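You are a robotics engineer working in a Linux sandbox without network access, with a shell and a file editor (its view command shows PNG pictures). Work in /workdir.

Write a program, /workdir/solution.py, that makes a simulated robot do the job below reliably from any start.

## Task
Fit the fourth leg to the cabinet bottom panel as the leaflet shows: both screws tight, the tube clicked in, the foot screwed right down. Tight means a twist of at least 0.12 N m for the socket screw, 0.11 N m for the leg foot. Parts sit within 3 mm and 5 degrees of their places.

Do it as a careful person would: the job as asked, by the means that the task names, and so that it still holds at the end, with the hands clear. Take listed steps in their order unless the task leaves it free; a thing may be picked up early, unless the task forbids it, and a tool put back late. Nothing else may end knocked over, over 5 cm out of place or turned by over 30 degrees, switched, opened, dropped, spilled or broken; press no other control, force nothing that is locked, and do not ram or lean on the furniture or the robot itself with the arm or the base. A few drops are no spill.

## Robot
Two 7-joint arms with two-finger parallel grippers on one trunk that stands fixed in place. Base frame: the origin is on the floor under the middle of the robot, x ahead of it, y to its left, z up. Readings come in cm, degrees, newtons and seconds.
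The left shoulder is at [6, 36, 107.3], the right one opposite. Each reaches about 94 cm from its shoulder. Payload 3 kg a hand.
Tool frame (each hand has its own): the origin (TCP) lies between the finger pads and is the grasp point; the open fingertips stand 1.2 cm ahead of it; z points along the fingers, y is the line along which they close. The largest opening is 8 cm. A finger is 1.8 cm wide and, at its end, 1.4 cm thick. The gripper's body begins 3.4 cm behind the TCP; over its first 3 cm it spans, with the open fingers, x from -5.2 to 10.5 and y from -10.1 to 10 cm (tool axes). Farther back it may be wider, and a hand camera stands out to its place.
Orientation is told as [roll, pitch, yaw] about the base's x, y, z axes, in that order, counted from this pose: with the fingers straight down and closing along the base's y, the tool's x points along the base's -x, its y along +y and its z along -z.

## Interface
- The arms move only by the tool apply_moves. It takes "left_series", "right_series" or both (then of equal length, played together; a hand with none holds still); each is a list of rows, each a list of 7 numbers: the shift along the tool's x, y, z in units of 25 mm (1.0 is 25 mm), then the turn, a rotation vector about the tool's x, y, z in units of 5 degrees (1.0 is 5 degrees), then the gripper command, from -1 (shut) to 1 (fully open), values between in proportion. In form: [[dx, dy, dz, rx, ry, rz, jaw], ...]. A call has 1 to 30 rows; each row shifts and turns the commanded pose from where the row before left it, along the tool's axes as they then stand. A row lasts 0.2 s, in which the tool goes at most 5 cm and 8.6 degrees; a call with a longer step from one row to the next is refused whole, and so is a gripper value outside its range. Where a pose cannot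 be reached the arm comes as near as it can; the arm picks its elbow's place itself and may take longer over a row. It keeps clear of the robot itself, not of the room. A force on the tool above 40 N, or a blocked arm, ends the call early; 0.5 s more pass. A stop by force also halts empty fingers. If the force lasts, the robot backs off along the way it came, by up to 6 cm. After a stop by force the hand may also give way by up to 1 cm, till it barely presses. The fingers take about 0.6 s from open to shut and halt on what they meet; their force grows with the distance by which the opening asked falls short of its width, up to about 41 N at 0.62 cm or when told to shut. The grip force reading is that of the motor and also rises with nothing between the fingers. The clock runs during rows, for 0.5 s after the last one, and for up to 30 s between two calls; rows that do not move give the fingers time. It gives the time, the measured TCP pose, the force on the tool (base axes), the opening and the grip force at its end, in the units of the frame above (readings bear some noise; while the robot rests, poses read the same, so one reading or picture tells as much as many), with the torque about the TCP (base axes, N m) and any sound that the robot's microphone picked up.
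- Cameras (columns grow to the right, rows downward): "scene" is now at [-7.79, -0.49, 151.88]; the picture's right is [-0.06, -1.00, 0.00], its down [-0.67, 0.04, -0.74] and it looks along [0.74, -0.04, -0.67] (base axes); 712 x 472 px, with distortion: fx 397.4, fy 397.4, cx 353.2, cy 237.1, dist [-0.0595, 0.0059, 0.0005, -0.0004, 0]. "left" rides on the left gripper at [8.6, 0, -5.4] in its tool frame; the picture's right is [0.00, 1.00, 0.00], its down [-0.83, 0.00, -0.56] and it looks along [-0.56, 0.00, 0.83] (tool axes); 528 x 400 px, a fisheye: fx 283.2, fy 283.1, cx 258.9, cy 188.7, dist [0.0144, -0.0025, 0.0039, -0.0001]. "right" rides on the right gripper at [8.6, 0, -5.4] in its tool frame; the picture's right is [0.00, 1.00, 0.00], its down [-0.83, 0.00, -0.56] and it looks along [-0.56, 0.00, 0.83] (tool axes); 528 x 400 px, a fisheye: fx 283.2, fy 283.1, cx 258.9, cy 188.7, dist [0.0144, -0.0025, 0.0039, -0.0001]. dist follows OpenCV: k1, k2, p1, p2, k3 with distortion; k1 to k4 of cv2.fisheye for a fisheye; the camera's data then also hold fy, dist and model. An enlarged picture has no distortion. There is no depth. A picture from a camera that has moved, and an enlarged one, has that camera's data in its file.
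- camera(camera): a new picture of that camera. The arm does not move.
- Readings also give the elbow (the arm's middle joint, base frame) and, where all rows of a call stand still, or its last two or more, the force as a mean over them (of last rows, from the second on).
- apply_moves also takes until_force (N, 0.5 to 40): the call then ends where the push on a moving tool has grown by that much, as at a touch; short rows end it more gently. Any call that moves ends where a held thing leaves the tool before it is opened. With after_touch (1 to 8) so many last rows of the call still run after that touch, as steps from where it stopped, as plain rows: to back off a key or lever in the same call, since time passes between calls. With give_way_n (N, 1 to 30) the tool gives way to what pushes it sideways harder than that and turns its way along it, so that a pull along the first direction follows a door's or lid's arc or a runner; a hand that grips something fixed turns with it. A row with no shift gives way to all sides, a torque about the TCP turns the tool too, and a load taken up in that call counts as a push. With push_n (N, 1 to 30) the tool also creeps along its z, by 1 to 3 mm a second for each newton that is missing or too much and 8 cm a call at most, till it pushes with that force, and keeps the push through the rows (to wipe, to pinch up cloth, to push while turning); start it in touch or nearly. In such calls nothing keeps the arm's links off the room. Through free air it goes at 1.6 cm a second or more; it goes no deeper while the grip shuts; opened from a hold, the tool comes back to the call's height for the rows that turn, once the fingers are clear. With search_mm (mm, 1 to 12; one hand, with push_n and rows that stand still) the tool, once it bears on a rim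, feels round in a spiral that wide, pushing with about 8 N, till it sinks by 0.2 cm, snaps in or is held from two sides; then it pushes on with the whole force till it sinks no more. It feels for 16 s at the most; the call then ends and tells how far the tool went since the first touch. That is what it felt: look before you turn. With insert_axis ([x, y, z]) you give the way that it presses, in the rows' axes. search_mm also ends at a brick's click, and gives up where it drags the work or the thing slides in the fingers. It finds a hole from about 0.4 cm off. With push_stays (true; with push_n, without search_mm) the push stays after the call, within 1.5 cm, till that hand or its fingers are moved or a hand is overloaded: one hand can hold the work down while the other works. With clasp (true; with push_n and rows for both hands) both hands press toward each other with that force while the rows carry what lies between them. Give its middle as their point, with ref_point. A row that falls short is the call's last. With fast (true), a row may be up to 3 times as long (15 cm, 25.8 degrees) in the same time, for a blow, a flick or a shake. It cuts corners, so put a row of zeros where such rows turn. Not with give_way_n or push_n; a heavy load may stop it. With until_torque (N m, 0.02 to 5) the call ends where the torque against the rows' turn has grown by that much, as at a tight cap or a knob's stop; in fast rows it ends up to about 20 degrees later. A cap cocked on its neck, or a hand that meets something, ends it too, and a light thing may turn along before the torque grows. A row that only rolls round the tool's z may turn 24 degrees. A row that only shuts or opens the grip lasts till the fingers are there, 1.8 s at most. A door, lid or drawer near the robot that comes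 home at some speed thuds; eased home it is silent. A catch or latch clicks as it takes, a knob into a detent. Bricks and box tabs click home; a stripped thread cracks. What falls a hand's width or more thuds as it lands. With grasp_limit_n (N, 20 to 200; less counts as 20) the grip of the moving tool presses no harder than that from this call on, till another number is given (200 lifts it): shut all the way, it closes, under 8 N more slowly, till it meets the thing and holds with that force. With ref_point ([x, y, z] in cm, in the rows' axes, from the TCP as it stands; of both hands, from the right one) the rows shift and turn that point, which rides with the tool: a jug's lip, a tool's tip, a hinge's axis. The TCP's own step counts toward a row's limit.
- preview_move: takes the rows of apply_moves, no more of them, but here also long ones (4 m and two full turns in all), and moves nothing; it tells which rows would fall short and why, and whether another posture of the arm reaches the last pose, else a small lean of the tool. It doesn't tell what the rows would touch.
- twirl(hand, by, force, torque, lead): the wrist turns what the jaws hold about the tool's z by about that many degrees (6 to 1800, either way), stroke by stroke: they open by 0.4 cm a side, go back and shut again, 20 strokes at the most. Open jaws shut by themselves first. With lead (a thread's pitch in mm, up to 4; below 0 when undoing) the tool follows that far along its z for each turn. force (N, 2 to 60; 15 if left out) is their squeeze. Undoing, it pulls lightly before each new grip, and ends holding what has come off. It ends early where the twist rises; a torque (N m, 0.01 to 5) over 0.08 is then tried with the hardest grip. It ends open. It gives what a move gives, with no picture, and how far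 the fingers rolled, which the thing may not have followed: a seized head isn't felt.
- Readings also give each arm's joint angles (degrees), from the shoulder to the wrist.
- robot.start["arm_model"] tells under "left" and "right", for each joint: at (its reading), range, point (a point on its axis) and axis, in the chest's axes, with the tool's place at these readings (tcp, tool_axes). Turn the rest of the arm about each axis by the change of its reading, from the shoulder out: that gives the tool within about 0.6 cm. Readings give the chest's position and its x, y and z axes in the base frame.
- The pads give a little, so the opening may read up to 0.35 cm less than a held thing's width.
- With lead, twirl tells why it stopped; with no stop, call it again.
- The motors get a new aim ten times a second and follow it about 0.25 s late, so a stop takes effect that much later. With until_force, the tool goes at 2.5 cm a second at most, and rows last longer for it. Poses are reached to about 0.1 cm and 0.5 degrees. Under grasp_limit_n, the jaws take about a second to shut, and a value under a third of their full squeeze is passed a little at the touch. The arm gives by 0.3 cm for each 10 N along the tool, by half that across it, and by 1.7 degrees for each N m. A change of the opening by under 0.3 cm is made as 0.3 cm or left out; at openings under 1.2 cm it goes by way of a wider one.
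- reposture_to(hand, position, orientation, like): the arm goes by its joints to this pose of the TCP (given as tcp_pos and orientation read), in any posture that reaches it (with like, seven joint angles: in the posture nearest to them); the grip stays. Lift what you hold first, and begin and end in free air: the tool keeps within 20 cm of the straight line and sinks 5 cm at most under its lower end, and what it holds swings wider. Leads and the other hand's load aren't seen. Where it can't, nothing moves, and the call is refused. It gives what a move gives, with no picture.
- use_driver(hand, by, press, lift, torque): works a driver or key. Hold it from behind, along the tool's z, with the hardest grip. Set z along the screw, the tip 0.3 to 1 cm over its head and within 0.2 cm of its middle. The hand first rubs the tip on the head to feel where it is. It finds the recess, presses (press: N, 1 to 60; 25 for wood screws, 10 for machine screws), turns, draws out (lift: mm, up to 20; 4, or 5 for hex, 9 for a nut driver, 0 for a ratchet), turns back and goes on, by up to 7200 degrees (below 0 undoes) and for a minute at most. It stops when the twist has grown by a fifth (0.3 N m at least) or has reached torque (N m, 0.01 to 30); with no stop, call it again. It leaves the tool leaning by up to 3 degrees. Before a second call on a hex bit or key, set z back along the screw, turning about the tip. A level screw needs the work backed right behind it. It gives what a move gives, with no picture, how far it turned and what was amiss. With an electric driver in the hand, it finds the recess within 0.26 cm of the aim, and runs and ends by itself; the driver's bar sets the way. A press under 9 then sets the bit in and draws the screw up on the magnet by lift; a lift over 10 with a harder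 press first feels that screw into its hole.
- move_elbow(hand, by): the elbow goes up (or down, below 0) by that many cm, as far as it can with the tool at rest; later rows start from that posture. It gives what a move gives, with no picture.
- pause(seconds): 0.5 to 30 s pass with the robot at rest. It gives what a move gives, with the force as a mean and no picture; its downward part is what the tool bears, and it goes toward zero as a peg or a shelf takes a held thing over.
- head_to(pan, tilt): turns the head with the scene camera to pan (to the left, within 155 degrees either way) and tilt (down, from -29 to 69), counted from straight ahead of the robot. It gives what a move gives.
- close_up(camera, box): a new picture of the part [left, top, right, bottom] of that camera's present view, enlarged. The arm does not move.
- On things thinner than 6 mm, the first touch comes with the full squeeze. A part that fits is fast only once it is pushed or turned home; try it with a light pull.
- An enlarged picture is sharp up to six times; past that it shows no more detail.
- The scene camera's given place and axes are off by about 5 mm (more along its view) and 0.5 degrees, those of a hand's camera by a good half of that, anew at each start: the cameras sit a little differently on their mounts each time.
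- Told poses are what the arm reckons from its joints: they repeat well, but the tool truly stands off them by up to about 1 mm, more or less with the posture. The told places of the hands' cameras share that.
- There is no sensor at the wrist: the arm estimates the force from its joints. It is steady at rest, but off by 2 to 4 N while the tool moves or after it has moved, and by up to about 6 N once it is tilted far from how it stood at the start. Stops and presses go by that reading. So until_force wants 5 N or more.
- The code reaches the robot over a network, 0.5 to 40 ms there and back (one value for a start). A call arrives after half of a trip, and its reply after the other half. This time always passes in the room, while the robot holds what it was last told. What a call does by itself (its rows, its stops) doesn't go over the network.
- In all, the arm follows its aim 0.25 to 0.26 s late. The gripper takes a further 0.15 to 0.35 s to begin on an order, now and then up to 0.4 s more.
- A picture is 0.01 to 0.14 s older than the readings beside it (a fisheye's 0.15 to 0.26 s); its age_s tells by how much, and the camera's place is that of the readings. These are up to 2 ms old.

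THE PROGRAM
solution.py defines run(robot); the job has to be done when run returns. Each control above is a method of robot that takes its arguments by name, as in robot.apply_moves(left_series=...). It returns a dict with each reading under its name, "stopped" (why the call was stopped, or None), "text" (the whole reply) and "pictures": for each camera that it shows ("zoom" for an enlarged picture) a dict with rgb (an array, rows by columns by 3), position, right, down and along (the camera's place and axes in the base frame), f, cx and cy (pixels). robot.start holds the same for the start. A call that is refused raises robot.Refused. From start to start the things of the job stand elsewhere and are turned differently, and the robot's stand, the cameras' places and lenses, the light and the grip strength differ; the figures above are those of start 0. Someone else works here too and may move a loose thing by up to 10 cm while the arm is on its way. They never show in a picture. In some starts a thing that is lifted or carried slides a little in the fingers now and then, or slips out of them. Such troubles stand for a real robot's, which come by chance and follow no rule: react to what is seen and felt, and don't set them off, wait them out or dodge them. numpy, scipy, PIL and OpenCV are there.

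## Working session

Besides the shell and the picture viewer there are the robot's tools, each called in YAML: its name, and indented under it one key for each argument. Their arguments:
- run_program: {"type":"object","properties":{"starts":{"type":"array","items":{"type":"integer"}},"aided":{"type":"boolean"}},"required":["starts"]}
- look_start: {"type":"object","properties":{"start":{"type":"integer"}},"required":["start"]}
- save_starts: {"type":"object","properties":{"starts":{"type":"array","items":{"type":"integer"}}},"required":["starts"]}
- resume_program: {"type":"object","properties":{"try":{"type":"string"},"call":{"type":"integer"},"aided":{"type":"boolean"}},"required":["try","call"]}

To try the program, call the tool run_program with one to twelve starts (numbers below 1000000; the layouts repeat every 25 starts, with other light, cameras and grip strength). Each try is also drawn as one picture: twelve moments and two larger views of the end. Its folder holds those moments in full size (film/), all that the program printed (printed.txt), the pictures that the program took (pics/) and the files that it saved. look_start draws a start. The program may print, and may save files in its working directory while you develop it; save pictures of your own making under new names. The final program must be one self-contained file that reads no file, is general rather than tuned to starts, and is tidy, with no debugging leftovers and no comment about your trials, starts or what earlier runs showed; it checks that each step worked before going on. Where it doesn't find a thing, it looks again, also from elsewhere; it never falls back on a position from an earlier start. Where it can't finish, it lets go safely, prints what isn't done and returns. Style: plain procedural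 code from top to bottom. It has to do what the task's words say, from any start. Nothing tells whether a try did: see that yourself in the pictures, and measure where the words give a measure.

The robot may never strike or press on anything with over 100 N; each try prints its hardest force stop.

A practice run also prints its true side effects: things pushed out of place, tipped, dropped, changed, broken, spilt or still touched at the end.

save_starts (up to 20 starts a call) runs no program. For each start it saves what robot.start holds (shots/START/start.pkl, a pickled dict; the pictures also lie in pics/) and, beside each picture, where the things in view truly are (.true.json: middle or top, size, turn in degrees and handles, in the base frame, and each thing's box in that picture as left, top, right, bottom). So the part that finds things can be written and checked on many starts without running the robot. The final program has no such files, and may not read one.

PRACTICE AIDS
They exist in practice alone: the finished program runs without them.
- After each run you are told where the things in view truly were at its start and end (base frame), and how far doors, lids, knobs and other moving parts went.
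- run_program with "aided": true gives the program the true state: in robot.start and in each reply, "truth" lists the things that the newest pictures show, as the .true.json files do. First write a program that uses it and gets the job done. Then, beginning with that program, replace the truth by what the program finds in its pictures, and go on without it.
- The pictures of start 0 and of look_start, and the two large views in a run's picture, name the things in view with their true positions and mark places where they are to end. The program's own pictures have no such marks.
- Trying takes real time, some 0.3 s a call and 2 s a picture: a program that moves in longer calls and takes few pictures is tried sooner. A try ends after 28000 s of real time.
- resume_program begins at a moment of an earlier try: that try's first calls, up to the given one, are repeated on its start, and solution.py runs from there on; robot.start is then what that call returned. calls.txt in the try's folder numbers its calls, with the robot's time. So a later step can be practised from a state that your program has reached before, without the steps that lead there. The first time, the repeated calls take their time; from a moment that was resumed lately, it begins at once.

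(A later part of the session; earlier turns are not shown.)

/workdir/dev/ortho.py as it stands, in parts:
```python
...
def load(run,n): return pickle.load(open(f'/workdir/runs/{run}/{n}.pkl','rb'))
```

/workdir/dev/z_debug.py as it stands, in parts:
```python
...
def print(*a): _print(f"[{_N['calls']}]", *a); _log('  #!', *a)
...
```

```bash
cd /workdir; cat src/f_job.py
```

```text
# ---------------------------------------------------------------- the job

SCREW_SET = -0.1                              # height of a screw's tip over the panel when it stands in its hole
SCREWS = list(zip(('first screw', 'second screw'), SCREW_HOLES))
PITCH, FOOT_TURN = 0.3, 1437                  # the foot's thread, and the turn from its start to its end
FOOT_TWIST = 0.14                             # in N m, with a margin over what is asked
HEIGHT_DOUBT = 130                            # how well the foot's height tells its turn
FOOT = dict(turn=0.0, doubt=0.0)              # the turn that the foot has been given, and by how much that may be wrong
DRIVER_GRASP = pointing((-1, 0, 14.6), 0, 62)  # how the right hand holds the driver
PASSING = pointing((0, 0, 0), 35, 50)         # how the right hand is turned when it gives or takes the driver
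DRAWN = {}                                    # the right tool's pose, and its grasp, with the driver just out of its block


def find_things():
    survey()
    for name in loose(THINGS):
        ensure_known(name)
    align_head_camera()


def seat_strain(panel):
    """How far the left arm is from its limit when it works upright at the seat."""
    points = apply(panel @ SEAT, [(x, 0, z) for x in (-3.3, 3.3) for z in (2, 24)])
    return max(stretch('left', pointing(point)) for point in points) - REACH


def sweep(goal):
    """The panel's poses on a straight way to the goal."""
    way = goal[:3, 3] - PLACES['panel'][:3, 3]
    return [shift(*way * share) @ PLACES['panel'] for share in (0.25, 0.5, 0.75, 1)]


def drag_panel(goal):
    """Slide the panel to the goal by a leg, best by one that runs ahead of its middle or behind it."""
    way = unit(apply(inv(PLACES['panel']), goal[:3, 3]))
    options = [(cost + abs(x * way[1] - y * way[0]) / 2, hand, grasp) for x, y in FITTED
               for cost, hand, grasp in grasps(['left'], (x, y, PANEL_TOP + LEG_HEIGHT - 0.6), LEANS[:5])]
    if not drag('panel', options, goal, find=None):
        raise Trouble('the left hand cannot take the panel')


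def bring_panel():
    """If the seat is out of the left arm's reach, draw the panel nearer. The screwdriver may have to make room."""
    ensure_known('panel')
    if seat_strain(PLACES['panel']) < -1.2:
        return

    def in_the_way(goal, name, pose):
        return min(gaps(apply(pose, thing_skin(name)), SHAPES['panel'], panel).min() for panel in sweep(goal)) < 1.2

    def penalty(goal):
        if seat_strain(goal) > -2.7 or not on_table(outline(SHAPES['panel'], goal), -4).all():
            return np.inf
        crowding = max(12 - outline(SHAPES['panel'], goal)[:, 1].min(), 0) * (distance(goal, PLACES['panel']) > 4)
        return crowding + sum((6 if name == 'screwdriver' else np.inf) for name, pose in PLACES.items()
                              if name != 'panel' and in_the_way(goal, name, pose))

    options = [(norm(way), shift(*way) @ PLACES['panel']) for way in grid((-24, 3), (-12, 13), 1.0)]
    _, goal = next(best_first(options, penalty), (0, None))
    if goal is None:
        raise Trouble('there is no room to bring the panel within reach')
    here = PLACES.get('screwdriver')
    if here is not None and in_the_way(goal, 'screwdriver', here):
        def extra_cost(spot):
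            needed = -16 < middle(SHAPES['screwdriver'], spot)[1] < goal[1, 3]
            if spot[0, 3] > 74 or in_the_way(goal, 'screwdriver', spot):
                return np.inf
            return distance(spot, here) / 20 + 10 * needed

        carry('screwdriver', lambda: free_spots('screwdriver', (0, -45, 45, -90, 90), extra_cost))
    drag_panel(goal)
    sight_seat()


def join_panel(name, part_count):
    """From now on the thing is a part of the panel."""
    DONE.append(name)
    PLACES.pop(name, None)
    SHAPES['panel'] = SHAPES['panel'][:2 + 4 * len(FITTED)] + leg(*SEAT[:3, 3])[:part_count]


def seat_socket():
    def goals():
        return [(0, seat()), (0, seat() @ turn(Z, 180))]

    ensure_known('panel')
    if not holds('left', 'socket'):
        fetch('socket', from_above('socket', (0, 12, -12, 24, -24)), goals())
    sight_seat()
    measure_load()
    _, pose = go_over('left', goals(), PEG + 1.5)
    settle('left', shift(z=PEG + 0.25) @ pose)
    move('left', shift(z=-0.8) @ pose, step=0.2, until_force=14)
    if tool('left')[2, 3] > pose[2, 3] + PEG / 2:
        feel_for_hole('left', 14, 4)
    if tool('left')[2, 3] > pose[2, 3] + 0.3:
        move('left', shift(z=3) @ tool('left'))
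        raise Trouble('the pegs of the socket did not go in')
    release('left')
    join_panel('socket', 2)


def has_screw_head():
    return abs(width('left') - GRIPS['screw'][1]) < 0.22


def take_screw(stand):
    """Take a screw out of its block. Gives False if there is none left in it."""
    options = [(cost + 12 * grasp[0, 1] ** 2, hand, grasp) for cost, hand, grasp in from_above('screw')]
    for _ in range(2):
        if not holder('screw block'):
            ensure_known('screw block')
            PLACES['screw'] = PLACES['screw block'] @ shift(*stand)
            try:
                if take('screw', options, find=sight_screw):
                    return True
            except BlockEmpty:
                return False
            finally:
                PLACES.pop('screw', None)
        carry('screw block', spots_for_screw_block)
    raise Trouble('the left hand cannot take a screw')


def tip_over_screw():
    """Take a screw that stands on its head by the shank, and let it go aslant."""
    tip = PLACES['screw'][:3, 3]
    options = [(cost, hand, DOWN @ grasp) for cost, hand, grasp in grasps(SIDE, (0, 0, -0.3), (15, 0, -15))]
    hand = take('screw', options, find=None, rise=2)
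    if not hand:
        raise Trouble('no hand can take the screw that stands on its head')
    go_to_any(hand, [(0, pointing(tip + height * Z, yaw, -55)) for yaw in ALL_ROUND for height in (0, 1.5)])
    release(hand)


def stand_fallen_screw(stand):
    """Pinch a fallen screw aslant and stand it in its block again. If it is hemmed in, it is first laid in the open."""
    aslant = pinches(['left'], [(0, 0.58, 0)], [0], (-43, -38))
    ensure_known('screw block')
    for _ in range(4):
        if not holder('screw'):
            find_fallen_screw()
            if PLACES['screw'][2, 2] < -0.5:
                tip_over_screw()
                continue
            if take('screw', aslant, find=sight_fallen_screw):
                break
        lay_out('screw', aslant, shift(z=0.5) @ STANCES['screw'][0])
    else:
        raise Trouble('the left hand cannot take the fallen screw')
    measure_load()
    lower_into(any_turn(sight_stand(stand)), 1.1, 5, 0.4)
    release('left')


def feel_screw(goal):
    """Feel whether a screw stands at the goal. One that has sunk in past the start of its thread is drawn up onto it."""
    pose = pointing(apply(goal, GRIP_HEIGHT['screw'] * Z), present_posture('left')[3])
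    for depth in (0, 0.62):
        set_opening('left', 2.2)
        move('left', shift(z=-depth) @ pose, step=0.3, until_force=8)
        set_opening('left', 0, grasp_limit_n=20)
        if found := has_screw_head():
            break
    if found and depth:
        move('left', shift(z=0.3) @ pose, step=0.08, until_force=5)
    set_opening('left', 2.2)
    move('left', shift(z=6) @ pose, step=2)
    return found


def set_screws():
    """Stand both screws in their holes with the fingers."""
    for (screw, hole), stand in zip(SCREWS, SCREW_STANDS):
        if screw in DONE:
            continue
        ensure_known('panel')
        if not holds_from_above('screw'):
            if holder('screw') or not take_screw(stand):
                stand_fallen_screw(stand)
                if not take_screw(stand):
                    raise Trouble('the screw did not stay in its block')
        if not has_screw_head():
            empty_hands()
            raise Trouble('the screw was not held by its head')
        sight_seat()
        measure_load()
        goal = seat() @ shift(*hole) @ shift(z=SCREW_SET)
        try:
            lower_into(any_turn(goal), PLATE - SCREW_SET + 0.3, 5, 0.28)
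            lose('left')
        except Slip:
            # A screw that slips out right over its hole may be in it all the same.
            if distance(tool('left'), goal) > 4:
                raise
        if not feel_screw(goal):
            raise Trouble(f'the {screw} does not stand in its hole')
        LET_GO['screw'].pop()
        DONE.append(screw)
        SHAPES['panel'].append(rod('any', 1.1, PANEL_TOP, PANEL_TOP + SCREW_SET + SCREW_LENGTH, *apply(SEAT, hole)[:2]))


def put_back(name):
    if name in HOMES:
        if not holder(name):
            ensure_known(name)
        carry(name, lambda: spots_near(name, HOMES[name]))
        del HOMES[name]


def put_panel_back():
    """The panel may swing about the leg by which it is slid, so it is looked at afterwards."""
    if 'panel' in HOMES:
        ensure_known('panel')
        home = min((HOMES['panel'], HOMES['panel'] @ turn(Z, 180)), key=lambda home: turn_between(home, PLACES['panel']))
        drag_panel(home)
        survey()
        ensure_known('panel')
        if distance(PLACES['panel'], home) > 1.5 or abs(wrap(turn_between(PLACES['panel'], home), 180)) > 5:
            raise Trouble('the panel is not back in its place')
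        del HOMES['panel']


def draw_driver():
    ensure_known('tool block')
    sight_tool_block()
    options = [(abs(yaw) / 5, 'right', turn(Z, yaw) @ DRIVER_GRASP) for yaw in range(-10, 21, 5)]
    if not take('driver', options, find=check_driver, rise=0):
        raise Trouble('the right hand cannot take the driver')
    HELD['right'] = 'driver', inv(DRIVER_GRASP)
    DRAWN.update(tool=shift(z=9) @ tool('right'), grasp=DRIVER_GRASP)
    move('right', DRAWN['tool'], step=1.5)


def take_driver():
    """Get the driver into the right hand, from the side. Gives True if it has come straight out of its block."""
    if holds('right', 'driver') and angle_between(HELD['right'][1][:3, 2], DRIVER_GRASP[2, :3]) < 8:
        return False
    flat = False
    if not holder('driver'):
        ensure_known('driver')
        if upright('driver'):
            draw_driver()
            return True
        inspect('driver')
        handle = outline(SHAPES['driver'][-1:], PLACES['driver'])
        flat = np.ptp(ground_heights(handle, 'driver')) == 0 and room(apply(PLACES['driver'], thing_skin('driver')), ['driver']) > -0.3
    take_anyhow('driver', [(0, 'right', DRIVER_GRASP)], STANCES['driver'][1], flat)
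    return False


def fetch_driver():
    """The left hand takes the driver from behind, out of the right one."""
    drawn = take_driver()
    giving, taking = hand_over('right', [(PASSING, PASSING @ HELD['right'][1] @ pointing((0, 0, 19.8), 180))])
    measure_load()
    if drawn:
        grasp = inv(taking @ HELD['left'][1]) @ giving
        DRAWN['grasp'] = shift(z=DRIVER_GRASP[2, 3] - grasp[2, 3]) @ grasp


def drive_screws():
    if not holds_from_above('driver'):
        fetch_driver()
    for screw, hole in SCREWS:
        if f'{screw} tight' not in DONE:
            ensure_known('panel')
            sight_seat()
            measure_load()
            head = seat() @ shift(*hole) @ shift(z=SCREW_SET + SCREW_LENGTH)
            _, pose = go_over('left', any_turn(shift(z=0.75) @ head), 2)
            settle('left', pose)
            reply = command('use_driver', hand='left', by=3600, press=15, lift=4)
            tip = (tool('left') @ HELD['left'][1])[2, 3]
            move('left', shift(z=4) @ tool('left'), step=1)
            if 'twist' not in (reply['stopped'] or '') or tip > head[2, 3] - 0.7:
                raise Trouble(f'the {screw} was not driven home: {reply["stopped"]}')
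            DONE.append(f'{screw} tight')


def return_driver():
    """Hand the driver back as it was handed over, and lower it into its hole."""
    if 'driver' not in HOMES:
        return
    if holds_from_above('driver'):
        measure_load()
        hand_over('left', [(PASSING @ inv(HELD['left'][1] @ DRAWN['grasp']), PASSING)])
    elif not holder('driver'):
        ensure_known('driver')
        if upright('driver'):
            del HOMES['driver']
            return
    take_driver()
    drawn = DRAWN['tool']
    go('right', drawn)
    settle('right', drawn)
    if move('right', shift(z=-4) @ drawn, step=0.3, until_force=7):
        feel_for_hole('right', 9, 10)
    move('right', shift(z=drawn[2, 3] - 9.3 - tool('right')[2, 3]) @ tool('right'), step=0.5, until_force=12)
    if tool('right')[2, 3] > drawn[2, 3] - 6.5:
        move('right', drawn, step=1)
        raise Trouble('the driver does not go into its block')
    release('right')
    PLACES['driver'] = HOMES.pop('driver')
    park('right')


def stand_tube_down():
    """The left hand has the tube by the wrong end. It stands it where the right hand can take it from the side."""
    def extra_cost(goal):
        near = room(around(goal[:3, 3] + [-3, -4, 0], [6, 6, 2]))
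        return norm(goal[:2, 3] - (64, -4)) / 10 + 3 * (3 - near) if abs(goal[1, 3]) < 24 else np.inf

    set_down('left', free_spots('tube', range(0, 360, 45), extra_cost, STANCES['tube'][1] @ turn(Y, 180)))


def fetch_tube():
    """Get the tube into the left hand, by its countersunk end."""
    # The left hand will come to the free end, so the camera may be on that side only where it leans well away.
    options = [option for option in side_grasps(['right'], -2.3, (110, 100, 120, 90, 80, 70))
               if option[2][2, 0] < 0 or option[2][2, 2] > 0.1]
    if holds('left', 'tube') and HELD['left'][1][2, 2] > 0.9:
        stand_tube_down()
    elif not holder('tube'):
        ensure_known('tube')
        if repeats() > 1:
            clear_away('tube')
        face_tube()
    if not holder('tube') and upright('tube'):
        return fetch('tube', from_above('tube'))
    standing = not holder('tube') and PLACES['tube'][2, 2] < -0.5
    take_anyhow('tube', options, STANCES['tube'][1] @ DOWN if standing else STANCES['tube'][0])
    pass_to_left()


def press_home():
    """Press straight down with 30 N, which is what the tube's catch needs."""
    rows = rows_along('left', [shift(z=-0.1 * row) @ tool('left') for row in range(1, 21)])
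    follow('left', rows, until_force=max(30 - READINGS['left_force'][2], 10))


def click_tube():
    """Press the tube into the socket. If its catch does not take, it was held by the wrong end."""
    if holder('tube') or not tube_clicked():
        ensure_known('panel')
        if not holds_from_above('tube'):
            fetch_tube()
        sight_seat()
        measure_load()
        lower_into(any_turn(seat() @ shift(z=PLATE + TUBE_LENGTH / 2 + 0.4)), BOSS - PLATE + 0.6, 10, 1.05, 3, feel=True)
        press_home()
        if not tube_clicked():
            move('left', shift(z=5) @ tool('left'), step=0.5)
            HELD['left'] = 'tube', HELD['left'][1] @ turn(Y, 0 if CATCH else 180)
            raise Trouble('the tube did not click in')
        release('left')
    join_panel('tube', 3)


def fetch_foot():
    """Get the foot into the left hand. One that lies on its face is turned over by the right hand."""
    if not holder('foot'):
        ensure_known('foot')
        inspect('foot')
    if (HELD[holder('foot')][1] if holder('foot') else DOWN @ PLACES['foot'])[2, 2] < 0.4:
        return fetch('foot', from_above('foot'))
    take_anyhow('foot', stud_grasps(['right'], (-58,)), STANCES['foot'][-1])
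    pass_to_left()


def set_foot():
    """Stand the foot on the start of its thread."""
    ensure_known('panel')
    if not holds_from_above('foot'):
        fetch_foot()
    sight_seat()
    measure_load()
    goal = seat() @ shift(z=LEG_HEIGHT - FOOT_HEIGHT + FOOT_TURN * PITCH / 360)
    # The foot is let go with its stud just in the tube: held fast, it would wrench at the tube as the thread takes.
    lower_into(any_turn(goal), 1.4, 7, 0.52, tries=1, end=0.3)
    del HELD['left']
    set_opening('left', 6.2)
    join_panel('foot', 4)


def come_to_foot():
    """Bring the open fingers about the foot, with the tool on the leg's axis. Gives the tool's pose."""
    height = LEG_HEIGHT - FOOT_HEIGHT + GRIP_HEIGHT['foot'] + max(FOOT_TURN - FOOT['turn'], 0) * PITCH / 360
    if norm(tool('left')[:2, 3] - seat()[:2, 3]) > 1:
        OPENING['left'] = GRIPS['foot'][0]
        sight_seat()
        go_to_any('left', view_poses(apply(seat(), height * Z), (0, 0, 6), leans=(0,)))
    unwind = np.clip(-90 - READINGS['left_joint angles'][6], 0, 90)
    pose = pointing(apply(seat(), height * Z), present_posture('left')[3] + unwind)
    settle('left', pose)
    return pose


def feel_foot():
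    """Touch the foot with the shut fingers. Gives the turn that its height shows."""
    come_to_foot()
    above = pointing(apply(seat(), (LEG_HEIGHT + FINGERTIP + 2.3) * Z), present_posture('left')[3])
    set_opening('left', GRIPS['foot'][0])
    move('left', above)
    set_opening('left', 0, grasp_limit_n=20)
    height = touch_down('left', 4)[2, 3] - FINGERTIP - seat()[2, 3]
    move('left', above, step=1)
    set_opening('left', GRIPS['foot'][0])
    return FOOT_TURN - (height - LEG_HEIGHT) * 360 / PITCH


def click_tube_again():
    """Grip the tube from the side, under the foot, and press it back into its catch."""
    sight_seat()
    PLACES['tube'] = seat() @ shift(z=PLATE + TUBE_LENGTH / 2)
    if take('tube', side_grasps(['left'], 0, (62, 55)), find=None, rise=0):
        press_home()
        release('left')
    if not tube_clicked():
        raise Trouble('the tube does not click in again')


def count_turn(angle):
    """A tube that has come out of its catch turns along with the foot, which spoils the count."""
    FOOT['turn'] += angle
    if not tube_clicked():
        FOOT['doubt'] = HEIGHT_DOUBT
        raise Trouble('the tube has come out of its catch')


def twist_foot(pose, angle):
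    """Turn the foot slowly by a small angle and let go. Gives the twist that the wrist lost in letting go."""
    move('left', pose @ turn(Z, -angle))
    set_opening('left', 0, grasp_limit_n=20)
    if not width_fits('left', 'foot'):
        raise Trouble('the left hand did not get hold of the foot')
    gripped = tool('left')
    poses = [pose @ turn(Z, -rest) for rest in np.linspace(angle, 0, 11)[1:]]
    held = follow('left', rows_along('left', poses + [pose] * 2), until_torque=0.35)['left_moment'][2]
    turned = turn_vector(inv(gripped) @ tool('left'))[2]
    twist = held - set_opening('left', 5.9)['left_moment'][2]
    count_turn(turned)
    return twist


def tighten_foot():
    """Turn the foot on in small steps. Gives True once it resists with the twist asked for, or will not turn at all."""
    pose = come_to_foot()
    twists, turns = [0.0], [FOOT['turn']]
    for _ in range(40):
        ahead = FOOT_TURN - FOOT['turn']
        lost = FOOT['doubt'] or ahead < -8
        twists.append(twist_foot(pose, 14 if lost else np.clip(ahead / 2, 2.5, 14)))
        turns.append(FOOT['turn'])
        # The readings scatter, so away from the thread's known end they have to be the higher to count.
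        needed = FOOT_TWIST + 0.012 * (15 if lost else np.clip(FOOT_TURN - 3 - FOOT['turn'], 0, 15))
        if np.mean(twists[-2:]) > needed or len(turns) > 4 and turns[-1] - turns[-5] < 3:
            return True
    return False


def screw_foot():
    """Twirl the foot most of the way and tighten it gently, as a knock at the end would twist the tube out."""
    ensure_known('panel')
    if not tube_clicked():
        click_tube_again()
    if TROUBLES:
        shown = feel_foot()
        if FOOT['doubt'] or abs(shown - FOOT['turn']) > HEIGHT_DOUBT:
            FOOT.update(turn=shown, doubt=HEIGHT_DOUBT)
    come_to_foot()
    for _ in range(4):
        if (rest := FOOT_TURN - 55 - FOOT['doubt'] - FOOT['turn']) > 10:
            count_turn(command('twirl', hand='left', by=min(rest, 800), force=20, lead=10 * PITCH)['fingers rolled'])
    set_opening('left', 5.9)
    if not tighten_foot() or feel_foot() < FOOT_TURN - 2 * HEIGHT_DOUBT:
        raise Trouble('the foot is not screwed right down')


def empty_hands():
    """Put down what the hands hold, wherever there is room."""
    for hand, (name, in_hand) in list(HELD.items()):
        here = tool(hand) @ in_hand
        stances = {'screw': [shift(z=3) @ DOWN @ in_hand], 'tube': STANCES['tube'] + [STANCES['tube'][1] @ DOWN],
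                   'driver': [STANCES['driver'][1] if hand == 'right' else shift(z=1) @ turn(Y, 60)]}.get(name, STANCES[name])
        set_down(hand, [goal for stance in stances
                        for goal in free_spots(name, range(-180, 180, 45), lambda goal: distance(goal, here) / 20, stance)])


def recover():
    """After trouble: see what the hands still hold, get them clear, and check where everything is."""
    for hand in SIDE:
        if hand in HELD and not width_fits(hand, HELD[hand][0]):
            lose(hand)
        if tool(hand)[2, 3] < TABLE + 20:
            move(hand, shift(z=5) @ tool(hand), step=1)
    if not HELD or repeats() > 1:
        survey()
    if repeats() == 2 and any(name in GRIP_HEIGHT for name, _ in HELD.values()):
        empty_hands()


def attempt(step):
    """Do a step; after trouble, try it again from what is then seen. Gives True if it is done."""
    TROUBLES.clear()
    for number in range(20):
        try:
            if number:
                recover()
            step()
            return True
        except Slip as slip:
            print('Trouble:', slip)
            TROUBLES.clear()
        except Trouble as trouble:
            print('Trouble:', trouble)
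            TROUBLES.append(str(trouble))
        if repeats() == 4:
            break
    return False


# Each step: what it is called, what does it, and whether the later work depends on it.
STEPS = [
    ('find the things', find_things, True),
    ('bring the panel within reach', bring_panel, True),
    ('measure the seat', calibrate_hand_camera, True),
    ('seat the socket', seat_socket, True),
    ('stand the screws in their holes', set_screws, True),
    ('put the screw block back', lambda: put_back('screw block'), False),
    ('drive the screws', drive_screws, True),
    ('put the driver back', return_driver, False),
    ('click the tube in', click_tube, True),
    ('stand the foot on its thread', set_foot, True),
    ('screw the foot down', screw_foot, True),
    ('put the parts block back', lambda: put_back('parts block'), False),
    ('put the panel back', put_panel_back, False),
    ('put the screwdriver back', lambda: put_back('screwdriver'), False),
]


def start(robot):
    READINGS.update(robot.start, robot=robot)
    for hand in SIDE:
        LENSES[hand] = robot.start['pictures'][hand]
        MOUNTS[hand] = inv(tool(hand)) @ camera_pose(LENSES[hand])
    command('head_to', pan=0, tilt=42)
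    LENSES['scene'] = command('camera', camera='scene')['pictures']['scene']


def run(robot):
    start(robot)
    undone, stuck = [], False
    for name, step, needed in STEPS:
        if (stuck and needed) or not attempt(step):
            undone.append(name)
            stuck = stuck or needed
            if step is not drive_screws:
                attempt(empty_hands)
    for hand in SIDE:
        attempt(lambda: park(hand))
    print('Not done: ' + '; '.join(undone) if undone else 'The leg is fitted.')
```

```bash
cd /workdir; ls runs/062_start188/pics | head -60; grep -n "" runs/062_start188/log.txt | sed -n 1,5p; cat dev/tr.py; python3 - <<'E'
import pickle
r=pickle.load(open('runs/062_start188/replies.pkl','rb'))
print(type(r), len(r))
x=r[76] if isinstance(r,list) else None
print(x if not isinstance(x,dict) else x.keys())
E
```

```text
000_left.json
000_left.png
000_right.json
000_right.png
000_scene.json
000_scene.png
002_scene.json
002_scene.png
007_zoom.json
007_zoom.png
012_zoom.json
012_zoom.png
027_zoom.json
027_zoom.png
031_zoom.json
031_zoom.png
035_zoom.json
035_zoom.png
041_zoom.json
041_zoom.png
045_zoom.json
045_zoom.png
050_zoom.json
050_zoom.png
062_zoom.json
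062_zoom.png
066_zoom.json
066_zoom.png
083_zoom.json
083_zoom.png
104_zoom.json
104_zoom.png
123_zoom.json
123_zoom.png
137_zoom.json
137_zoom.png
141_zoom.json
141_zoom.png
156_zoom.json
156_zoom.png
169_zoom.json
169_zoom.png
173_zoom.json
173_zoom.png
191_zoom.json
191_zoom.png
208_zoom.json
208_zoom.png
212_zoom.json
212_zoom.png
243_zoom.json
243_zoom.png
247_zoom.json
247_zoom.png
255_zoom.json
255_zoom.png
266_zoom.json
266_zoom.png
273_zoom.json
273_zoom.png
1:1 t1 start head_to
2:2 t1 start camera
3:#STEP find the things call 2
4:4 t4 find_things>survey>park>travel  L [ 40.    55.01 103.93] [0 0 0] F[ 1 -2  0] w7.99 j[-17  -9  56 -22]
5:6 t6 find_things>survey>park>travel  R [ 39.83 -55.   103.98] [0 0 0] F[ 2  1 -2] w7.99 j[-16  -8  56 -23]
"""tr.py run name from to: truth of a thing over the calls"""
import sys,pickle,glob
run=glob.glob('/workdir/runs/'+sys.argv[1].replace('/','_start'))[0]; last=None
for n,name,k,r,s in pickle.load(open(run+'/replies.pkl','rb')):
    if int(sys.argv[3])<=n<=int(sys.argv[4]) and 'truth' in r:
        t=[(t['centre'],t.get('yaw'),t.get('tilt')) for t in r['truth'] if any(t['name']==x for x in sys.argv[2].split(','))]
        if t!=last and t: print(n,name,t)
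        last=t
<class 'list'> 450
(77, 'apply_moves', {'right_series': [[0, 0, 0, 0, 0, 0, -1.0]], 'grasp_limit_n': 200}, {'stopped': None, 'time_s': 102.8, 'left_tcp_pos': [40.0, 54.98, 104.02], 'left_orientation': [0.0, 0.1, -110.0], 'left_force': [-0.2, -1.0, -1.8], 'left_mean force': [-0.04, -0.97, -1.81], 'left_moment': [0.1, 0.03, -0.12], 'left_grip_width': 6.83, 'left_grip_force': 0.1, 'left_joint angles': [2.4, -29.8, -30.4, 149.3, -17.3, 58.1, -125.3], 'left_elbow': [-3.31, 40.59, 138.29], 'right_tcp_pos': [63.87, -7.62, 76.31], 'right_orientation': [0.0, -0.1, 79.4], 'right_force': [0.4, 1.0, -0.4], 'right_mean force': [0.38, -0.02, -0.21], 'right_moment': [0.3, -0.04, 0.02], 'right_grip_width': 5.99, 'right_grip_force': 27.7, 'right_joint angles': [19.4, 43.7, 6.9, 103.3, -8.5, 33.4, -47.9], 'right_elbow': [31.82, -25.81, 124.5], "right joints allow a turn about the tool's z of": [200.0, -190.0], 'chest position': [-0.03, -0.01, 107.3], 'chest axes': [[1.0, 0.0, 0.0], [0.0, 1.0, 0.0], [0.0, 0.0, 1.0]], 'head pan, tilt': [-0.1, 42.0], 'truth': [{'name': 'cabinet bottom panel', 'centre': [82.1, 24.8, 80.1], 'size': [37.0, 28.0, 12.2], 'yaw': -79.0, 'tilt': 0, 'foot_top_z': [74.0, 86.2]}, {'name': 'leg socket', 'centre': [75.6, 11.3, 76.7], 'size': [8.8, 4.8, 3.5], 'yaw': -79.0, 'tilt': 0, 'foot_top_z': [75.0, 78.5]}, {'name': 'socket screw', 'centre': [76.7, -1.3, 77.2], 'size': [1.1, 1.1, 2.1], 'yaw': 78.0, 'tilt': 0, 'foot_top_z': [76.2, 78.3]}, {'name': 'socket screw', 'centre': [75.6, -6.2, 77.2], 'size': [1.1, 1.1, 2.1], 'yaw': 78.0, 'tilt': 0, 'foot_top_z': [76.2, 78.3]}, {'name': 'leg tube', 'centre': [79.1, -28.4, 75.7], 'size': [3.4, 3.4, 7.5], 'yaw': 25.0, 'tilt': 90, 'foot_top_z': [74.0, 77.4]}, {'name': 'leg foot', 'centre': [58.0, -13.0, 76.1], 'size':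 [5.2, 5.2, 4.1], 'yaw': -63.0, 'tilt': 5, 'foot_top_z': [73.8, 78.4]}, {'name': 'leg parts block', 'centre': [63.3, -10.5, 75.5], 'size': [22.0, 6.0, 3.0], 'yaw': -101.0, 'tilt': 0, 'foot_top_z': [74.0, 77.0]}, {'name': 'screw block', 'centre': [76.1, -3.7, 75.5], 'size': [10.0, 5.0, 3.0], 'yaw': -102.0, 'tilt': 0, 'foot_top_z': [74.0, 77.0]}, {'name': 'tool block', 'centre': [89.5, -14.0, 77.5], 'size': [10.5, 7.0, 7.0], 'yaw': -90.0, 'tilt': 0, 'foot_top_z': [74.0, 81.0]}, {'name': 'electric cross screwdriver shaft', 'centre': [89.5, -14.0, 79.5], 'moves': 'turns', 'axis': [-0.01, 0.0, 1.0], 'pivot': [89.5, -14.0, 74.6], 'now': 0.0, 'shut_open': [0.0, 360.0]}, {'name': 'way bar (green end pushed in: it drives in; red: o', 'centre': [88.9, -14.0, 84.8], 'moves': 'slides', 'axis': [-1.0, 0.0, -0.01], 'now': 0.5, 'shut_open': [-0.5, 0.5]}, {'name': 'cross screwdriver', 'centre': [62.1, 19.7, 75.5], 'size': [20.4, 3.4, 3.1], 'yaw': -94.0, 'tilt': 0, 'foot_top_z': [74.0, 77.1], 'handles': [[62.5, 25.3, 75.5]]}, {'name': 'electric cross screwdriver', 'centre': [89.4, -14.0, 89.9], 'size': [4.2, 4.2, 13.4], 'yaw': -90.0, 'tilt': 0, 'foot_top_z': [83.2, 96.6]}], 'pictures': {}}, None)
```

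```bash
cd /workdir; cat src/c_motion.py
```

```text
# ---------------------------------------------------------------- moving

class Trouble(Exception):
    """A step did not go as it should."""


class Slip(Trouble):
    """The load has left the hand."""


class BlockEmpty(Trouble):
    """No screw stands in the screw block."""


DOWN = turn(Y, 180)                           # the tool with its fingers straight down
SIDE = {'left': 1, 'right': -1}
OTHER = {'left': 'right', 'right': 'left'}
SHOULDER = {hand: np.array([6, 36 * side, 107.3]) for hand, side in SIDE.items()}
FINGERTIP = 1.25                              # how far the fingertips stand ahead of the tool's origin
REACH = 71.0                                  # from the shoulder to the wrist, with the elbow still bent
HAND_BODY = [slab('any', 4.2, 20.4, -7, -3.4), slab('any', 6.4, 20.4, -11, -7), rod('any', 9.6, -24, -11),
             slab('any', 2.3, 3.6, -8, -4.5, x=-4.15), slab('any', 7.6, 3.2, -8.2, -4.9, x=7.4)]
READINGS = {}                                 # the robot and its latest readings
OPENING = {'left': 8.0, 'right': 8.0}         # the openings last asked for
CATCH = []                                    # what has been heard of the tube: a snap as it goes in, a pop as it comes out


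def command(name, **arguments):
    robot = READINGS['robot']
    try:
        reply = getattr(robot, name)(**arguments)
    except robot.Refused as refusal:
        raise Trouble(f'{name} was refused: {refusal}')
    READINGS.update(reply)
    CATCH.extend(sound for sound in reply.get('heard', '').split(', ') if sound in ('snap', 'pop'))
    return reply


def tube_clicked():
    return CATCH[-1:] == ['snap']


def tool(hand):
    pose = shift(*READINGS[f'{hand}_tcp_pos'])
    pose[:3, :3] = Rotation.from_euler('xyz', READINGS[f'{hand}_orientation'], degrees=True).as_matrix()
    return pose @ DOWN


def width(hand):
    return READINGS[f'{hand}_grip_width']


def pointing(position, yaw=0.0, lean=0.0, roll=0.0):
    """A tool pose. With a lean above zero the camera's side goes down; a roll lowers one finger."""
    return shift(*position) @ turn(Z, yaw) @ turn(X, roll) @ turn(Y, -lean) @ DOWN


def fingers(opening):
    return [slab('any', length, thick, bottom, top, y=side * (opening + thick) / 2) for side in (-1, 1)
            for length, thick, bottom, top in ((1.3, 1.45, 0.8, FINGERTIP), (1.8, 1.45, -0.7, 0.8),
                                               (2.0, 2.0, -2, -0.7), (2.2, 2.6, -3.4, -2))]


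@functools.lru_cache(None)
def hand_skin(opening):
    return skin(fingers(opening) + HAND_BODY)


@functools.lru_cache(None)
def thing_skin(name):
    return skin(SHAPES[name], 1.2)


def room(points, ignore=(), wary=0.0):
    """The least distance from the points to the things on the table.

    The screwdriver, which rolls at a touch, counts as nearer by wary.
    """
    least = min(3.0, BACK_EDGE - points[:, 0].max())
    for name, pose in PLACES.items():
        if name not in ignore:
            corners, extra = outline(SHAPES[name], pose), wary * (name == 'screwdriver')
            near = np.all((points > corners.min(0) - least - extra) & (points < corners.max(0) + least + extra), axis=1)
            if near.any():
                least = min(least, gaps(points[near], SHAPES[name], pose).min() - extra)
    return least


def clearance(hand, pose, opening, load=None, ignore=()):
    """The room that a hand and its load have at the pose. The table counts as a little farther off."""
    points = hand_skin(round(opening, 1))
    if load:
        points = np.vstack([points, apply(load[1], thing_skin(load[0]))])
    points = apply(pose, points)
    height = points[:, 2].min() - TABLE
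    return min(room(points, ignore, 0.3), 8 * height)


def stretch(hand, pose):
    """The distance from the shoulder to the wrist."""
    arm = pose[..., :3, 3] - 20.7 * pose[..., :3, 2] - SHOULDER[hand]
    along = np.sum(arm * pose[..., :3, 2], axis=-1)
    return np.hypot(along, np.sqrt(np.sum(arm * arm, axis=-1) - along ** 2) - 8.8)


def posture(hand, pose, wrist=-45.0):
    """The pose as position, twist and lean, and about the angle that the last joint has in it.

    Of the twists that give this pose, the one is taken that brings the last joint nearest to wrist.
    """
    tilt = swing(-Z, pose[:3, 2])
    twist = heading(-(inv(tilt) @ pose)[:3, 0])
    azimuth = heading(apply(pose, [0, 0, -20.7]) - SHOULDER[hand])
    sideways = turn_vector(tilt) @ turn(Z, azimuth)[:3, 0]
    joint = SIDE[hand] * (twist - azimuth + 0.9 * sideways)
    turns = round((wrist - joint) / 360)
    lean = apply(turn(Z, -twist), turn_vector(tilt))
    return np.r_[pose[:3, 3], twist + 360 * turns * SIDE[hand], lean[:2]], joint + 360 * turns


def present_posture(hand):
    return posture(hand, tool(hand), READINGS[f'{hand}_joint angles'][6])[0]


def posture_pose(values):
    return shift(*values[:3]) @ turn(Z, values[3]) @ turn([*values[4:], 0]) @ DOWN


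def effort(hand, pose):
    """A cost for poses near the arm's limits, infinite for those beyond them. After trouble, the wrist may go farther."""
    length = stretch(hand, pose)
    if length > REACH or angle_between(pose[:3, 2], -Z) > 63:
        return np.inf
    off = abs(posture(hand, pose)[1] + 45)
    return np.inf if off > 146 + 10 * repeats() else max(off - 115, 0) / 15 + 0.5 * max(length - REACH + 2.5, 0) ** 2


def repeats():
    """How often the latest trouble has come in the present step."""
    return TROUBLES.count(TROUBLES[-1]) if TROUBLES else 0


def strain(hand, poses, opening, load=None, ignore=(), needed=0.25):
    """A cost for poses that are hard to reach or have little room, infinite for impossible ones."""
    cost = max(effort(hand, pose) for pose in poses)
    least = 3.0
    for pose in poses:
        if cost == np.inf or least < needed:
            break
        least = min(least, clearance(hand, pose, opening, load, ignore))
    return np.inf if least < needed else cost + 8 * max(1.6 - least, 0) ** 2


def best_first(options, penalty):
    """Go through (cost, option) pairs in the order of cost plus penalty, which is reckoned only as needed."""
    heap = [(cost, number, False, option) for number, (cost, option) in enumerate(options) if cost < np.inf]
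    heapq.heapify(heap)
    while heap:
        cost, number, rated, option = heapq.heappop(heap)
        if rated:
            yield cost, option
        elif (extra := penalty(option)) < np.inf:
            heapq.heappush(heap, (cost + extra, number, True, option))


def detour(hand, pose):
    """A small cost for the way from the hand's present pose."""
    if stretch(hand, pose) > REACH:
        return np.inf
    way = posture(hand, pose)[0] - present_posture(hand)
    return min(norm(way[:3]), 10) / 10 + norm(way[3:]) / 90


def rows_along(hand, poses):
    steps = [inv(start) @ end for start, end in zip([tool(hand)] + poses, poses)]
    return [[*map(float, step[:3, 3] / 2.5), *map(float, turn_vector(step) / 5), OPENING[hand] / 4 - 1]
            for step in steps]


def lose(hand):
    """Note that the load has left the hand. Gives its name."""
    name, in_hand = HELD.pop(hand)
    LET_GO[name].append(middle(SHAPES[name], tool(hand) @ in_hand))
    return name


def follow(hand, rows, **options):
    """Play the rows. Gives the last reply; a stop that was not asked for is trouble."""
    for first in range(0, len(rows), 30):
        reply = command('apply_moves', **{f'{hand}_series': rows[first:first + 30]}, **options)
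        stop = reply['stopped'] or ''
        if 'left the tool' in stop and hand in HELD:
            raise Slip(f'the {lose(hand)} slipped out of the {hand} hand')
        if stop and not options:
            raise Trouble(stop)
        if stop:
            break
    return reply


def move(hand, goal, step=3.0, **options):
    """Go straight to the goal. Gives True if the move was ended by a touch."""
    start = tool(hand)
    way, rotation = goal[:3, 3] - start[:3, 3], turn_vector(goal @ inv(start))
    count = int(max(norm(way) / step, norm(rotation) / 8)) + 1
    poses = [shift(*way * share) @ about(start[:3, 3], turn(rotation, share)) @ start
             for share in np.linspace(0, 1, count + 1)[1:]]
    return bool(follow(hand, rows_along(hand, poses), **options)['stopped'])


def settle(hand, goal):
    """Go to the goal, and correct what the arm's readings show to be left."""
    for _ in range(3):
        move(hand, goal)
        if distance(tool(hand), goal) < 0.1 and turn_between(tool(hand), goal) < 0.6:
            return
    if distance(tool(hand), goal) > 0.3:
        raise Trouble(f'the {hand} hand does not reach its aim')


def touch_down(hand, depth):
    """Lower the tool by that depth at the most, till it touches. Gives its pose there."""
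    goal = shift(z=-depth) @ tool(hand)
    for step in (0.3, 0.1):
        move(hand, goal, step=step, until_force=9)
    return tool(hand)


def set_opening(hand, opening, **options):
    OPENING[hand] = opening
    return follow(hand, [[0, 0, 0, 0, 0, 0, opening / 4 - 1]], **options)


def route(hand, goal, rises):
    """Poses on a way to the goal that stays within reach. Over its two ends it rises by the given heights."""
    start, end, up = present_posture(hand), posture(hand, goal)[0], np.r_[Z, 0, 0, 0]
    corners = [start, start + rises[0] * up, end + rises[1] * up, end]
    limit = max(REACH, stretch(hand, tool(hand)))
    poses = []
    for first, last in zip(corners, corners[1:]):
        way = last - first
        count = int(np.ceil(max(norm(way[:3]) / 4.2, norm(way[3:]) / 8)))
        for values in np.linspace(first, last, count + 1)[1:]:
            pose = posture_pose(values)
            inward = unit((SHOULDER[hand] - values[:3]) * [1, 1, 0])
            poses.append(shift(*inward * 1.1 * max(stretch(hand, pose) - limit, 0)) @ pose)
    return poses or [goal]


def within_reach(hand, poses):
    every = len(poses) // 28 + 1
    chosen = poses[every - 1:-2:every] + poses[-2:]
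    reply = command('preview_move', **{f'{hand}_series': rows_along(hand, chosen)})
    return f'{hand} hand would fall short' not in reply


def travel(hand, goal, then=()):
    """Go to the goal over or past everything, if the arm can go on from there to the further poses.

    Gives False, without having moved, if there is no such way.
    """
    opening, load = max(OPENING[hand], width(hand)), HELD.get(hand)
    other = OTHER[hand]
    blocking = [(fingers(width(other)) + HAND_BODY, tool(other))]
    if other in HELD:
        blocking.append((SHAPES[HELD[other][0]], tool(other) @ HELD[other][1]))

    def free(pose):
        points = apply(pose, hand_skin(round(opening, 1)))
        return min([clearance(hand, pose, opening, load)]
                   + [gaps(points, *thing).min() for thing in blocking if distance(pose, tool(other)) < 45])

    def clear(pose, margin):
        aside = [least - 0.3 + 0.15 * norm((pose - end)[:2, 3]) for end, least in ends]
        return free(pose) > min(margin, *aside)

    ends = [(pose, free(pose)) for pose in (tool(hand), goal)]
    # A load is kept as low as may be, in case it falls.
    heights = np.array([end[2, 3] for end, _ in ends])
    sloping = [(lift, lift) for lift in ((0, 2, 4) if load else (0,))]
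    level = [heights.max() + lift - heights for lift in (0, 3, 6, 10, 14, 19, 25)]
    previews = 0
    for margin, rises in itertools.product((2.0, 0.7), sloping + level):
        poses = route(hand, goal, rises)
        # At its ends the hand may be close about something, so the way is checked more finely there.
        by_ends = [shift(*(next_pose - end)[:3, 3] * share) @ end for share in (0.25, 0.6)
                   for (end, _), next_pose in zip(ends, (poses[0], poses[-2:][0]))]
        if previews < 2 and all(clear(pose, margin) for pose in by_ends + poses):
            previews += 1
            if within_reach(hand, poses + list(then)):
                follow(hand, rows_along(hand, poses))
                if distance(tool(hand), goal) > 1 or turn_between(tool(hand), goal) > 3:
                    move(hand, goal)
                return True
    return False


def go(hand, goal):
    if not travel(hand, goal):
        raise Trouble(f'the {hand} hand finds no way')


def reposture(hand, pose, like):
    """Go to the pose by the joints, through free air, into the posture that is most like the given one."""
    orientation = Rotation.from_matrix((pose @ DOWN)[:3, :3]).as_euler('xyz', degrees=True)
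    command('reposture_to', hand=hand, position=pose[:3, 3].tolist(), orientation=orientation.tolist(), like=like)


def park(hand):
    """Take the hand to the side, with its elbow up, out of the other arm's way and out of the head camera's view.

    A load is kept over the table.
    """
    spot = np.array([40, 55 * SIDE[hand], 104])
    if hand in HELD:
        name, in_hand = HELD[hand]
        drop = tool(hand)[2, 3] - outline(SHAPES[name], tool(hand) @ in_hand)[:, 2].min()
        spot = np.array([EDGES['near'] + 12, np.clip(spot[1], EDGES['right'] + 12, EDGES['left'] - 12), TABLE + 17 + drop])
    if norm(tool(hand)[:3, 3] - spot) > 3:
        _, _, _, twist, *lean = present_posture(hand)
        twist = np.clip(twist * SIDE[hand], -110, 90) * SIDE[hand]
        pose = posture_pose([*spot, twist, *(lean if hand in HELD else (0, 0))])
        arrived = travel(hand, pose)
        if not arrived:
            move(hand, shift(z=max(spot[2] + 6 - tool(hand)[2, 3], 0)) @ tool(hand))
        joints = READINGS[f'{hand}_joint angles']
        crooked = max(abs(joints[2]), abs(joints[4])) > 50 or READINGS[f'{hand}_elbow'][1] * SIDE[hand] < 30
        if not arrived or crooked and hand not in HELD:
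            reposture(hand, pose, [30 * SIDE[hand], -15, 0, 140, 0, 25, posture(hand, pose)[1]])
```

View /workdir/runs/062_start188/film/03_85s.png

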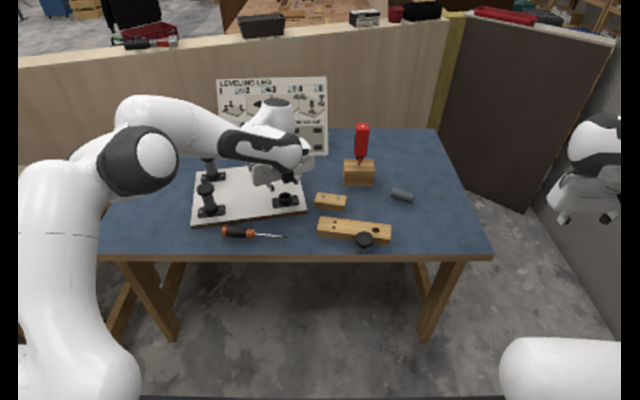

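```bash
cd /workdir; python3 - <<'E'
from PIL import Image
im=Image.open('runs/062_start188/pics/002_scene.png'); print(im.size)
im.crop((300,200,560,400)).resize((1040,800),Image.LANCZOS).save('my/a.png')
E
cat src/a_shapes.py
```

```text
(712, 472)
"""Fit the fourth levelling leg to the cabinet bottom panel.

The left hand assembles: socket, two screws, tube, foot. The right hand fetches what the
left one cannot reach. Things are found by fitting their shapes to the pictures.
Lengths are in cm and angles in degrees; a pose is a 4 x 4 matrix in the base frame.
"""
import contextlib
import functools
import heapq
import itertools

import cv2
import numpy as np
from scipy.optimize import least_squares, minimize
from scipy.spatial.transform import Rotation

# ---------------------------------------------------------------- poses

X, Y, Z = np.eye(3)
inv = np.linalg.inv
norm = np.linalg.norm


def unit(vector):
    return np.asarray(vector, float) / max(norm(vector), 1e-9)


def shift(x=0.0, y=0.0, z=0.0):
    pose = np.eye(4)
    pose[:3, 3] = x, y, z
    return pose


def turn(axis, angle=1.0):
    """Turn about the axis by the angle times the axis' length."""
    pose = np.eye(4)
    pose[:3, :3] = cv2.Rodrigues(np.radians(angle) * np.asarray(axis, float))[0]
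    return pose


def turn_vector(pose):
    return np.degrees(Rotation.from_matrix(pose[:3, :3]).as_rotvec())


def swing(source, target):
    """The smallest turn that takes one direction to another."""
    return turn(unit(np.cross(source, target)), angle_between(source, target))


def angle_between(a, b):
    return np.degrees(np.arctan2(norm(np.cross(a, b)), np.dot(a, b)))


def apply(pose, points):
    return np.asarray(points) @ pose[:3, :3].T + pose[:3, 3]


def about(point, motion):
    """The motion, taken about the given point instead of the origin."""
    return shift(*point) @ motion @ shift(*-np.asarray(point))


def heading(vector):
    return np.degrees(np.arctan2(vector[1], vector[0]))


def wrap(angle, period=360):
    return (angle + period / 2) % period - period / 2


def distance(a, b):
    return norm(a[:3, 3] - b[:3, 3])


def turn_between(a, b):
    return norm(turn_vector(inv(a) @ b))


def grid(x_range, y_range, step):
    return np.mgrid[x_range[0]:x_range[1]:step, y_range[0]:y_range[1]:step].reshape(2, -1).T


# ---------------------------------------------------------------- shapes

TABLE = 74.0
PANEL_TOP = 1.9
SEAT = shift(12.2, -8.75, PANEL_TOP)          # the free socket's place on the panel
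FITTED = [(-12.2, -8.75), (-12.2, 8.75), (12.2, 8.75)]
PEG_HOLES = [(0, -1.2, 0), (0, 1.2, 0)]
SCREW_HOLES = [(-3.3, 0, 0), (3.3, 0, 0)]
SCREW_STANDS = [(-2.5, 0, 2.2), (2.5, 0, 2.2)]  # where the screws' tips are in their block
PEG, PLATE, BOSS = 0.9, 0.5, 2.6              # heights of the socket, from the underside of its plate
TUBE_LENGTH, FOOT_HEIGHT, SCREW_LENGTH, DRIVER_LENGTH = 7.5, 4.1, 2.1, 22.0
THREAD_LENGTH = 1.8
TUBE_TOP = PLATE + TUBE_LENGTH                # heights of a fitted leg over the panel
LEG_HEIGHT = TUBE_TOP + FOOT_HEIGHT - THREAD_LENGTH


def slab(colour, length, width, bottom, top, corner=0.0, x=0.0, y=0.0):
    """A box with rounded upright edges, with points on its edges and points inside it."""
    middle = np.array([x, y, (bottom + top) / 2])
    half = np.array([length, width, top - bottom]) / 2
    rim = []
    for quarter, signs in enumerate(((1, 1), (-1, 1), (-1, -1), (1, -1))):
        for angle in np.linspace(0, np.pi / 2, 7 if corner else 1) + quarter * np.pi / 2:
            rim.append((half[:2] - corner) * signs + corner * np.array([np.cos(angle), np.sin(angle)]))
    edges = np.array([(*point, z) for point in rim for z in (-half[2], half[2])])
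    steps = [np.linspace(-1, 1, int(min(2 + size / 1.5, 7))) * max(size - 0.25 - 0.3 * corner, 0) for size in half]
    inner = np.unique(list(itertools.product(*steps)), axis=0)
    return dict(colour=colour, middle=middle, half=half, corner=corner, outline=edges + middle, inner=inner + middle)


def rod(colour, diameter, bottom, top, x=0.0, y=0.0):
    return slab(colour, diameter, diameter, bottom, top, diameter / 2, x, y)


def board(side, face, length, width, height):
    return [slab(side, length, width, 0, height), slab(face, length, width, height - 0.01, height)]


def leg(x=0.0, y=0.0, z=0.0):
    """Plate, boss, tube and foot of a fitted leg."""
    return [slab('black', 8.8, 4.8, z, z + PLATE, 0.8, x, y), rod('black', 4.1, z + PLATE, z + BOSS, x, y),
            rod('any', 3.4, z + BOSS, z + TUBE_TOP, x, y), rod('black', 5.1, z + LEG_HEIGHT - 1.2, z + LEG_HEIGHT, x, y)]


def foot(diameter):
    return [rod('black', 1.6, 0, 0.2), rod('black', 2.05, 0.2, THREAD_LENGTH), rod('black', 2.9, THREAD_LENGTH, 2.9),
            rod('black', diameter, 2.9, 3.75), rod('black', 5.0, 3.75, FOOT_HEIGHT)]


# Each thing is a list of parts, stacked along its z. The socket's origin is under its
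# plate, the driver's and the screw's at the tip, the foot's at the end of its stud. The tube's
# origin is its middle, and its z points to the countersunk end, which takes the foot.
SHAPES = {
    'panel': board('any', 'white', 37, 28, PANEL_TOP) + [part for x, y in FITTED for part in leg(x, y, PANEL_TOP)],
    'driver': [rod('any', 0.6, 0, 8), rod('any', 2.0, 8, 9), rod('black', 3.0, 9, 11),
               slab('red', 4.1, 4.1, 11.1, DRIVER_LENGTH - 0.2, 0.7)],
    'tool block': board('wood', 'lit wood', 10.5, 7, 7),
    'parts block': board('wood', 'lit wood', 22, 6, 3),
    'screw block': board('wood', 'lit wood', 10, 5, 3),
    'screwdriver': [rod('any', 0.6, -15.7, -4.7), rod('orange', 2.5, -5.3, -3.3),
                    rod('orange', 2.9, 3.1, 4.7), rod('black', 3.1, -3.3, 3.1)],
    'socket': leg()[:2],
    'foot': foot(5.16),
    'tube': [rod('grey', 3.4, -TUBE_LENGTH / 2, TUBE_LENGTH / 2)],
    'screw': [rod('steel', 0.38, 0, 0.15), rod('steel', 0.57, 0.15, 1.6),
              rod('steel', 1.05, 1.6, 1.95), rod('steel', 0.87, 1.95, SCREW_LENGTH)],
}

# From close by, the foot's outline runs over the tips of its ribs.
CLOSE_SHAPES = dict(SHAPES, foot=foot(5.26))

# The end of the driver, with its point.
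BIT = [rod('any', 0.55, 0.8, 2.5), rod('any', 0.65, 2.5, 4.0)]
BIT[0]['outline'] = np.vstack([BIT[0]['outline'], (0, 0, 0)])

# The edges, as radius and depth, that show on the tube's two ends.
COUNTERSUNK_END = [(1.7, 0), (1.28, 0), (1.175, 0.12)]
CHAMFERED_END = [(1.6, 0), (1.175, 0)]

# The ways in which each thing rests on a level top, before it is turned about the upright and shifted.
LEVEL = np.eye(4)
STANCES = {
    'panel': [LEVEL],
    'driver': [shift(z=0.6), shift(x=-14, z=2.05) @ turn(Y, 90)],
    'tool block': [LEVEL],
    'parts block': [LEVEL],
    'screw block': [LEVEL],
    'screwdriver': [shift(z=1.45) @ turn(Y, 85.7)],
    'socket': [shift(z=0.95) @ turn(Y, 12.5), shift(z=PEG)],
    'foot': [LEVEL, shift(x=-2, z=0.85) @ turn(Y, 60), shift(x=-2, z=2.5) @ turn(Y, 90),
             shift(z=FOOT_HEIGHT) @ turn(Y, 180)],
    'tube': [shift(z=1.7) @ turn(Y, 90), shift(z=TUBE_LENGTH / 2)],
    'screw': [shift(x=-1.17, z=0.24) @ turn(Y, 80), shift(z=SCREW_LENGTH) @ turn(Y, 180)],
}


def coloured(name):
    return [part for part in SHAPES[name] if part['colour'] != 'any']


def outline(parts, pose=LEVEL):
    return apply(pose, np.vstack([part['outline'] for part in parts]))


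def middle(parts, pose=LEVEL):
    points = outline(parts)
    return apply(pose, (points.min(0) + points.max(0)) / 2)


def skin(parts, step=1.7):
    """Points spread over the parts' surfaces."""
    points = []
    for part in parts:
        half, corner = part['half'], part['corner']
        box = np.array(list(itertools.product(*[np.linspace(-size, size, int(2 * size / step) + 2) for size in half])))
        box = box[np.isclose(np.abs(box), half).any(1)]
        core = np.clip(box[:, :2], corner - half[:2], half[:2] - corner)
        beyond = box[:, :2] - core
        box[:, :2] = core + beyond * corner / np.maximum(norm(beyond, axis=1, keepdims=True), corner + 1e-9)
        points.append(box + part['middle'])
    return np.vstack(points)


def gaps(points, parts, pose):
    """Each point's distance from the parts; below zero inside them."""
    local = apply(inv(pose), points)[:, None]
    corners = np.array([part['corner'] for part in parts])
    out = np.abs(local - [part['middle'] for part in parts]) - [part['half'] for part in parts]
    x, y, z = out[..., 0] + corners, out[..., 1] + corners, out[..., 2]
    side = np.hypot(np.maximum(x, 0), np.maximum(y, 0)) + np.minimum(np.maximum(x, y), 0) - corners
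    return (np.hypot(np.maximum(side, 0), np.maximum(z, 0)) + np.minimum(np.maximum(side, z), 0)).min(1)
```

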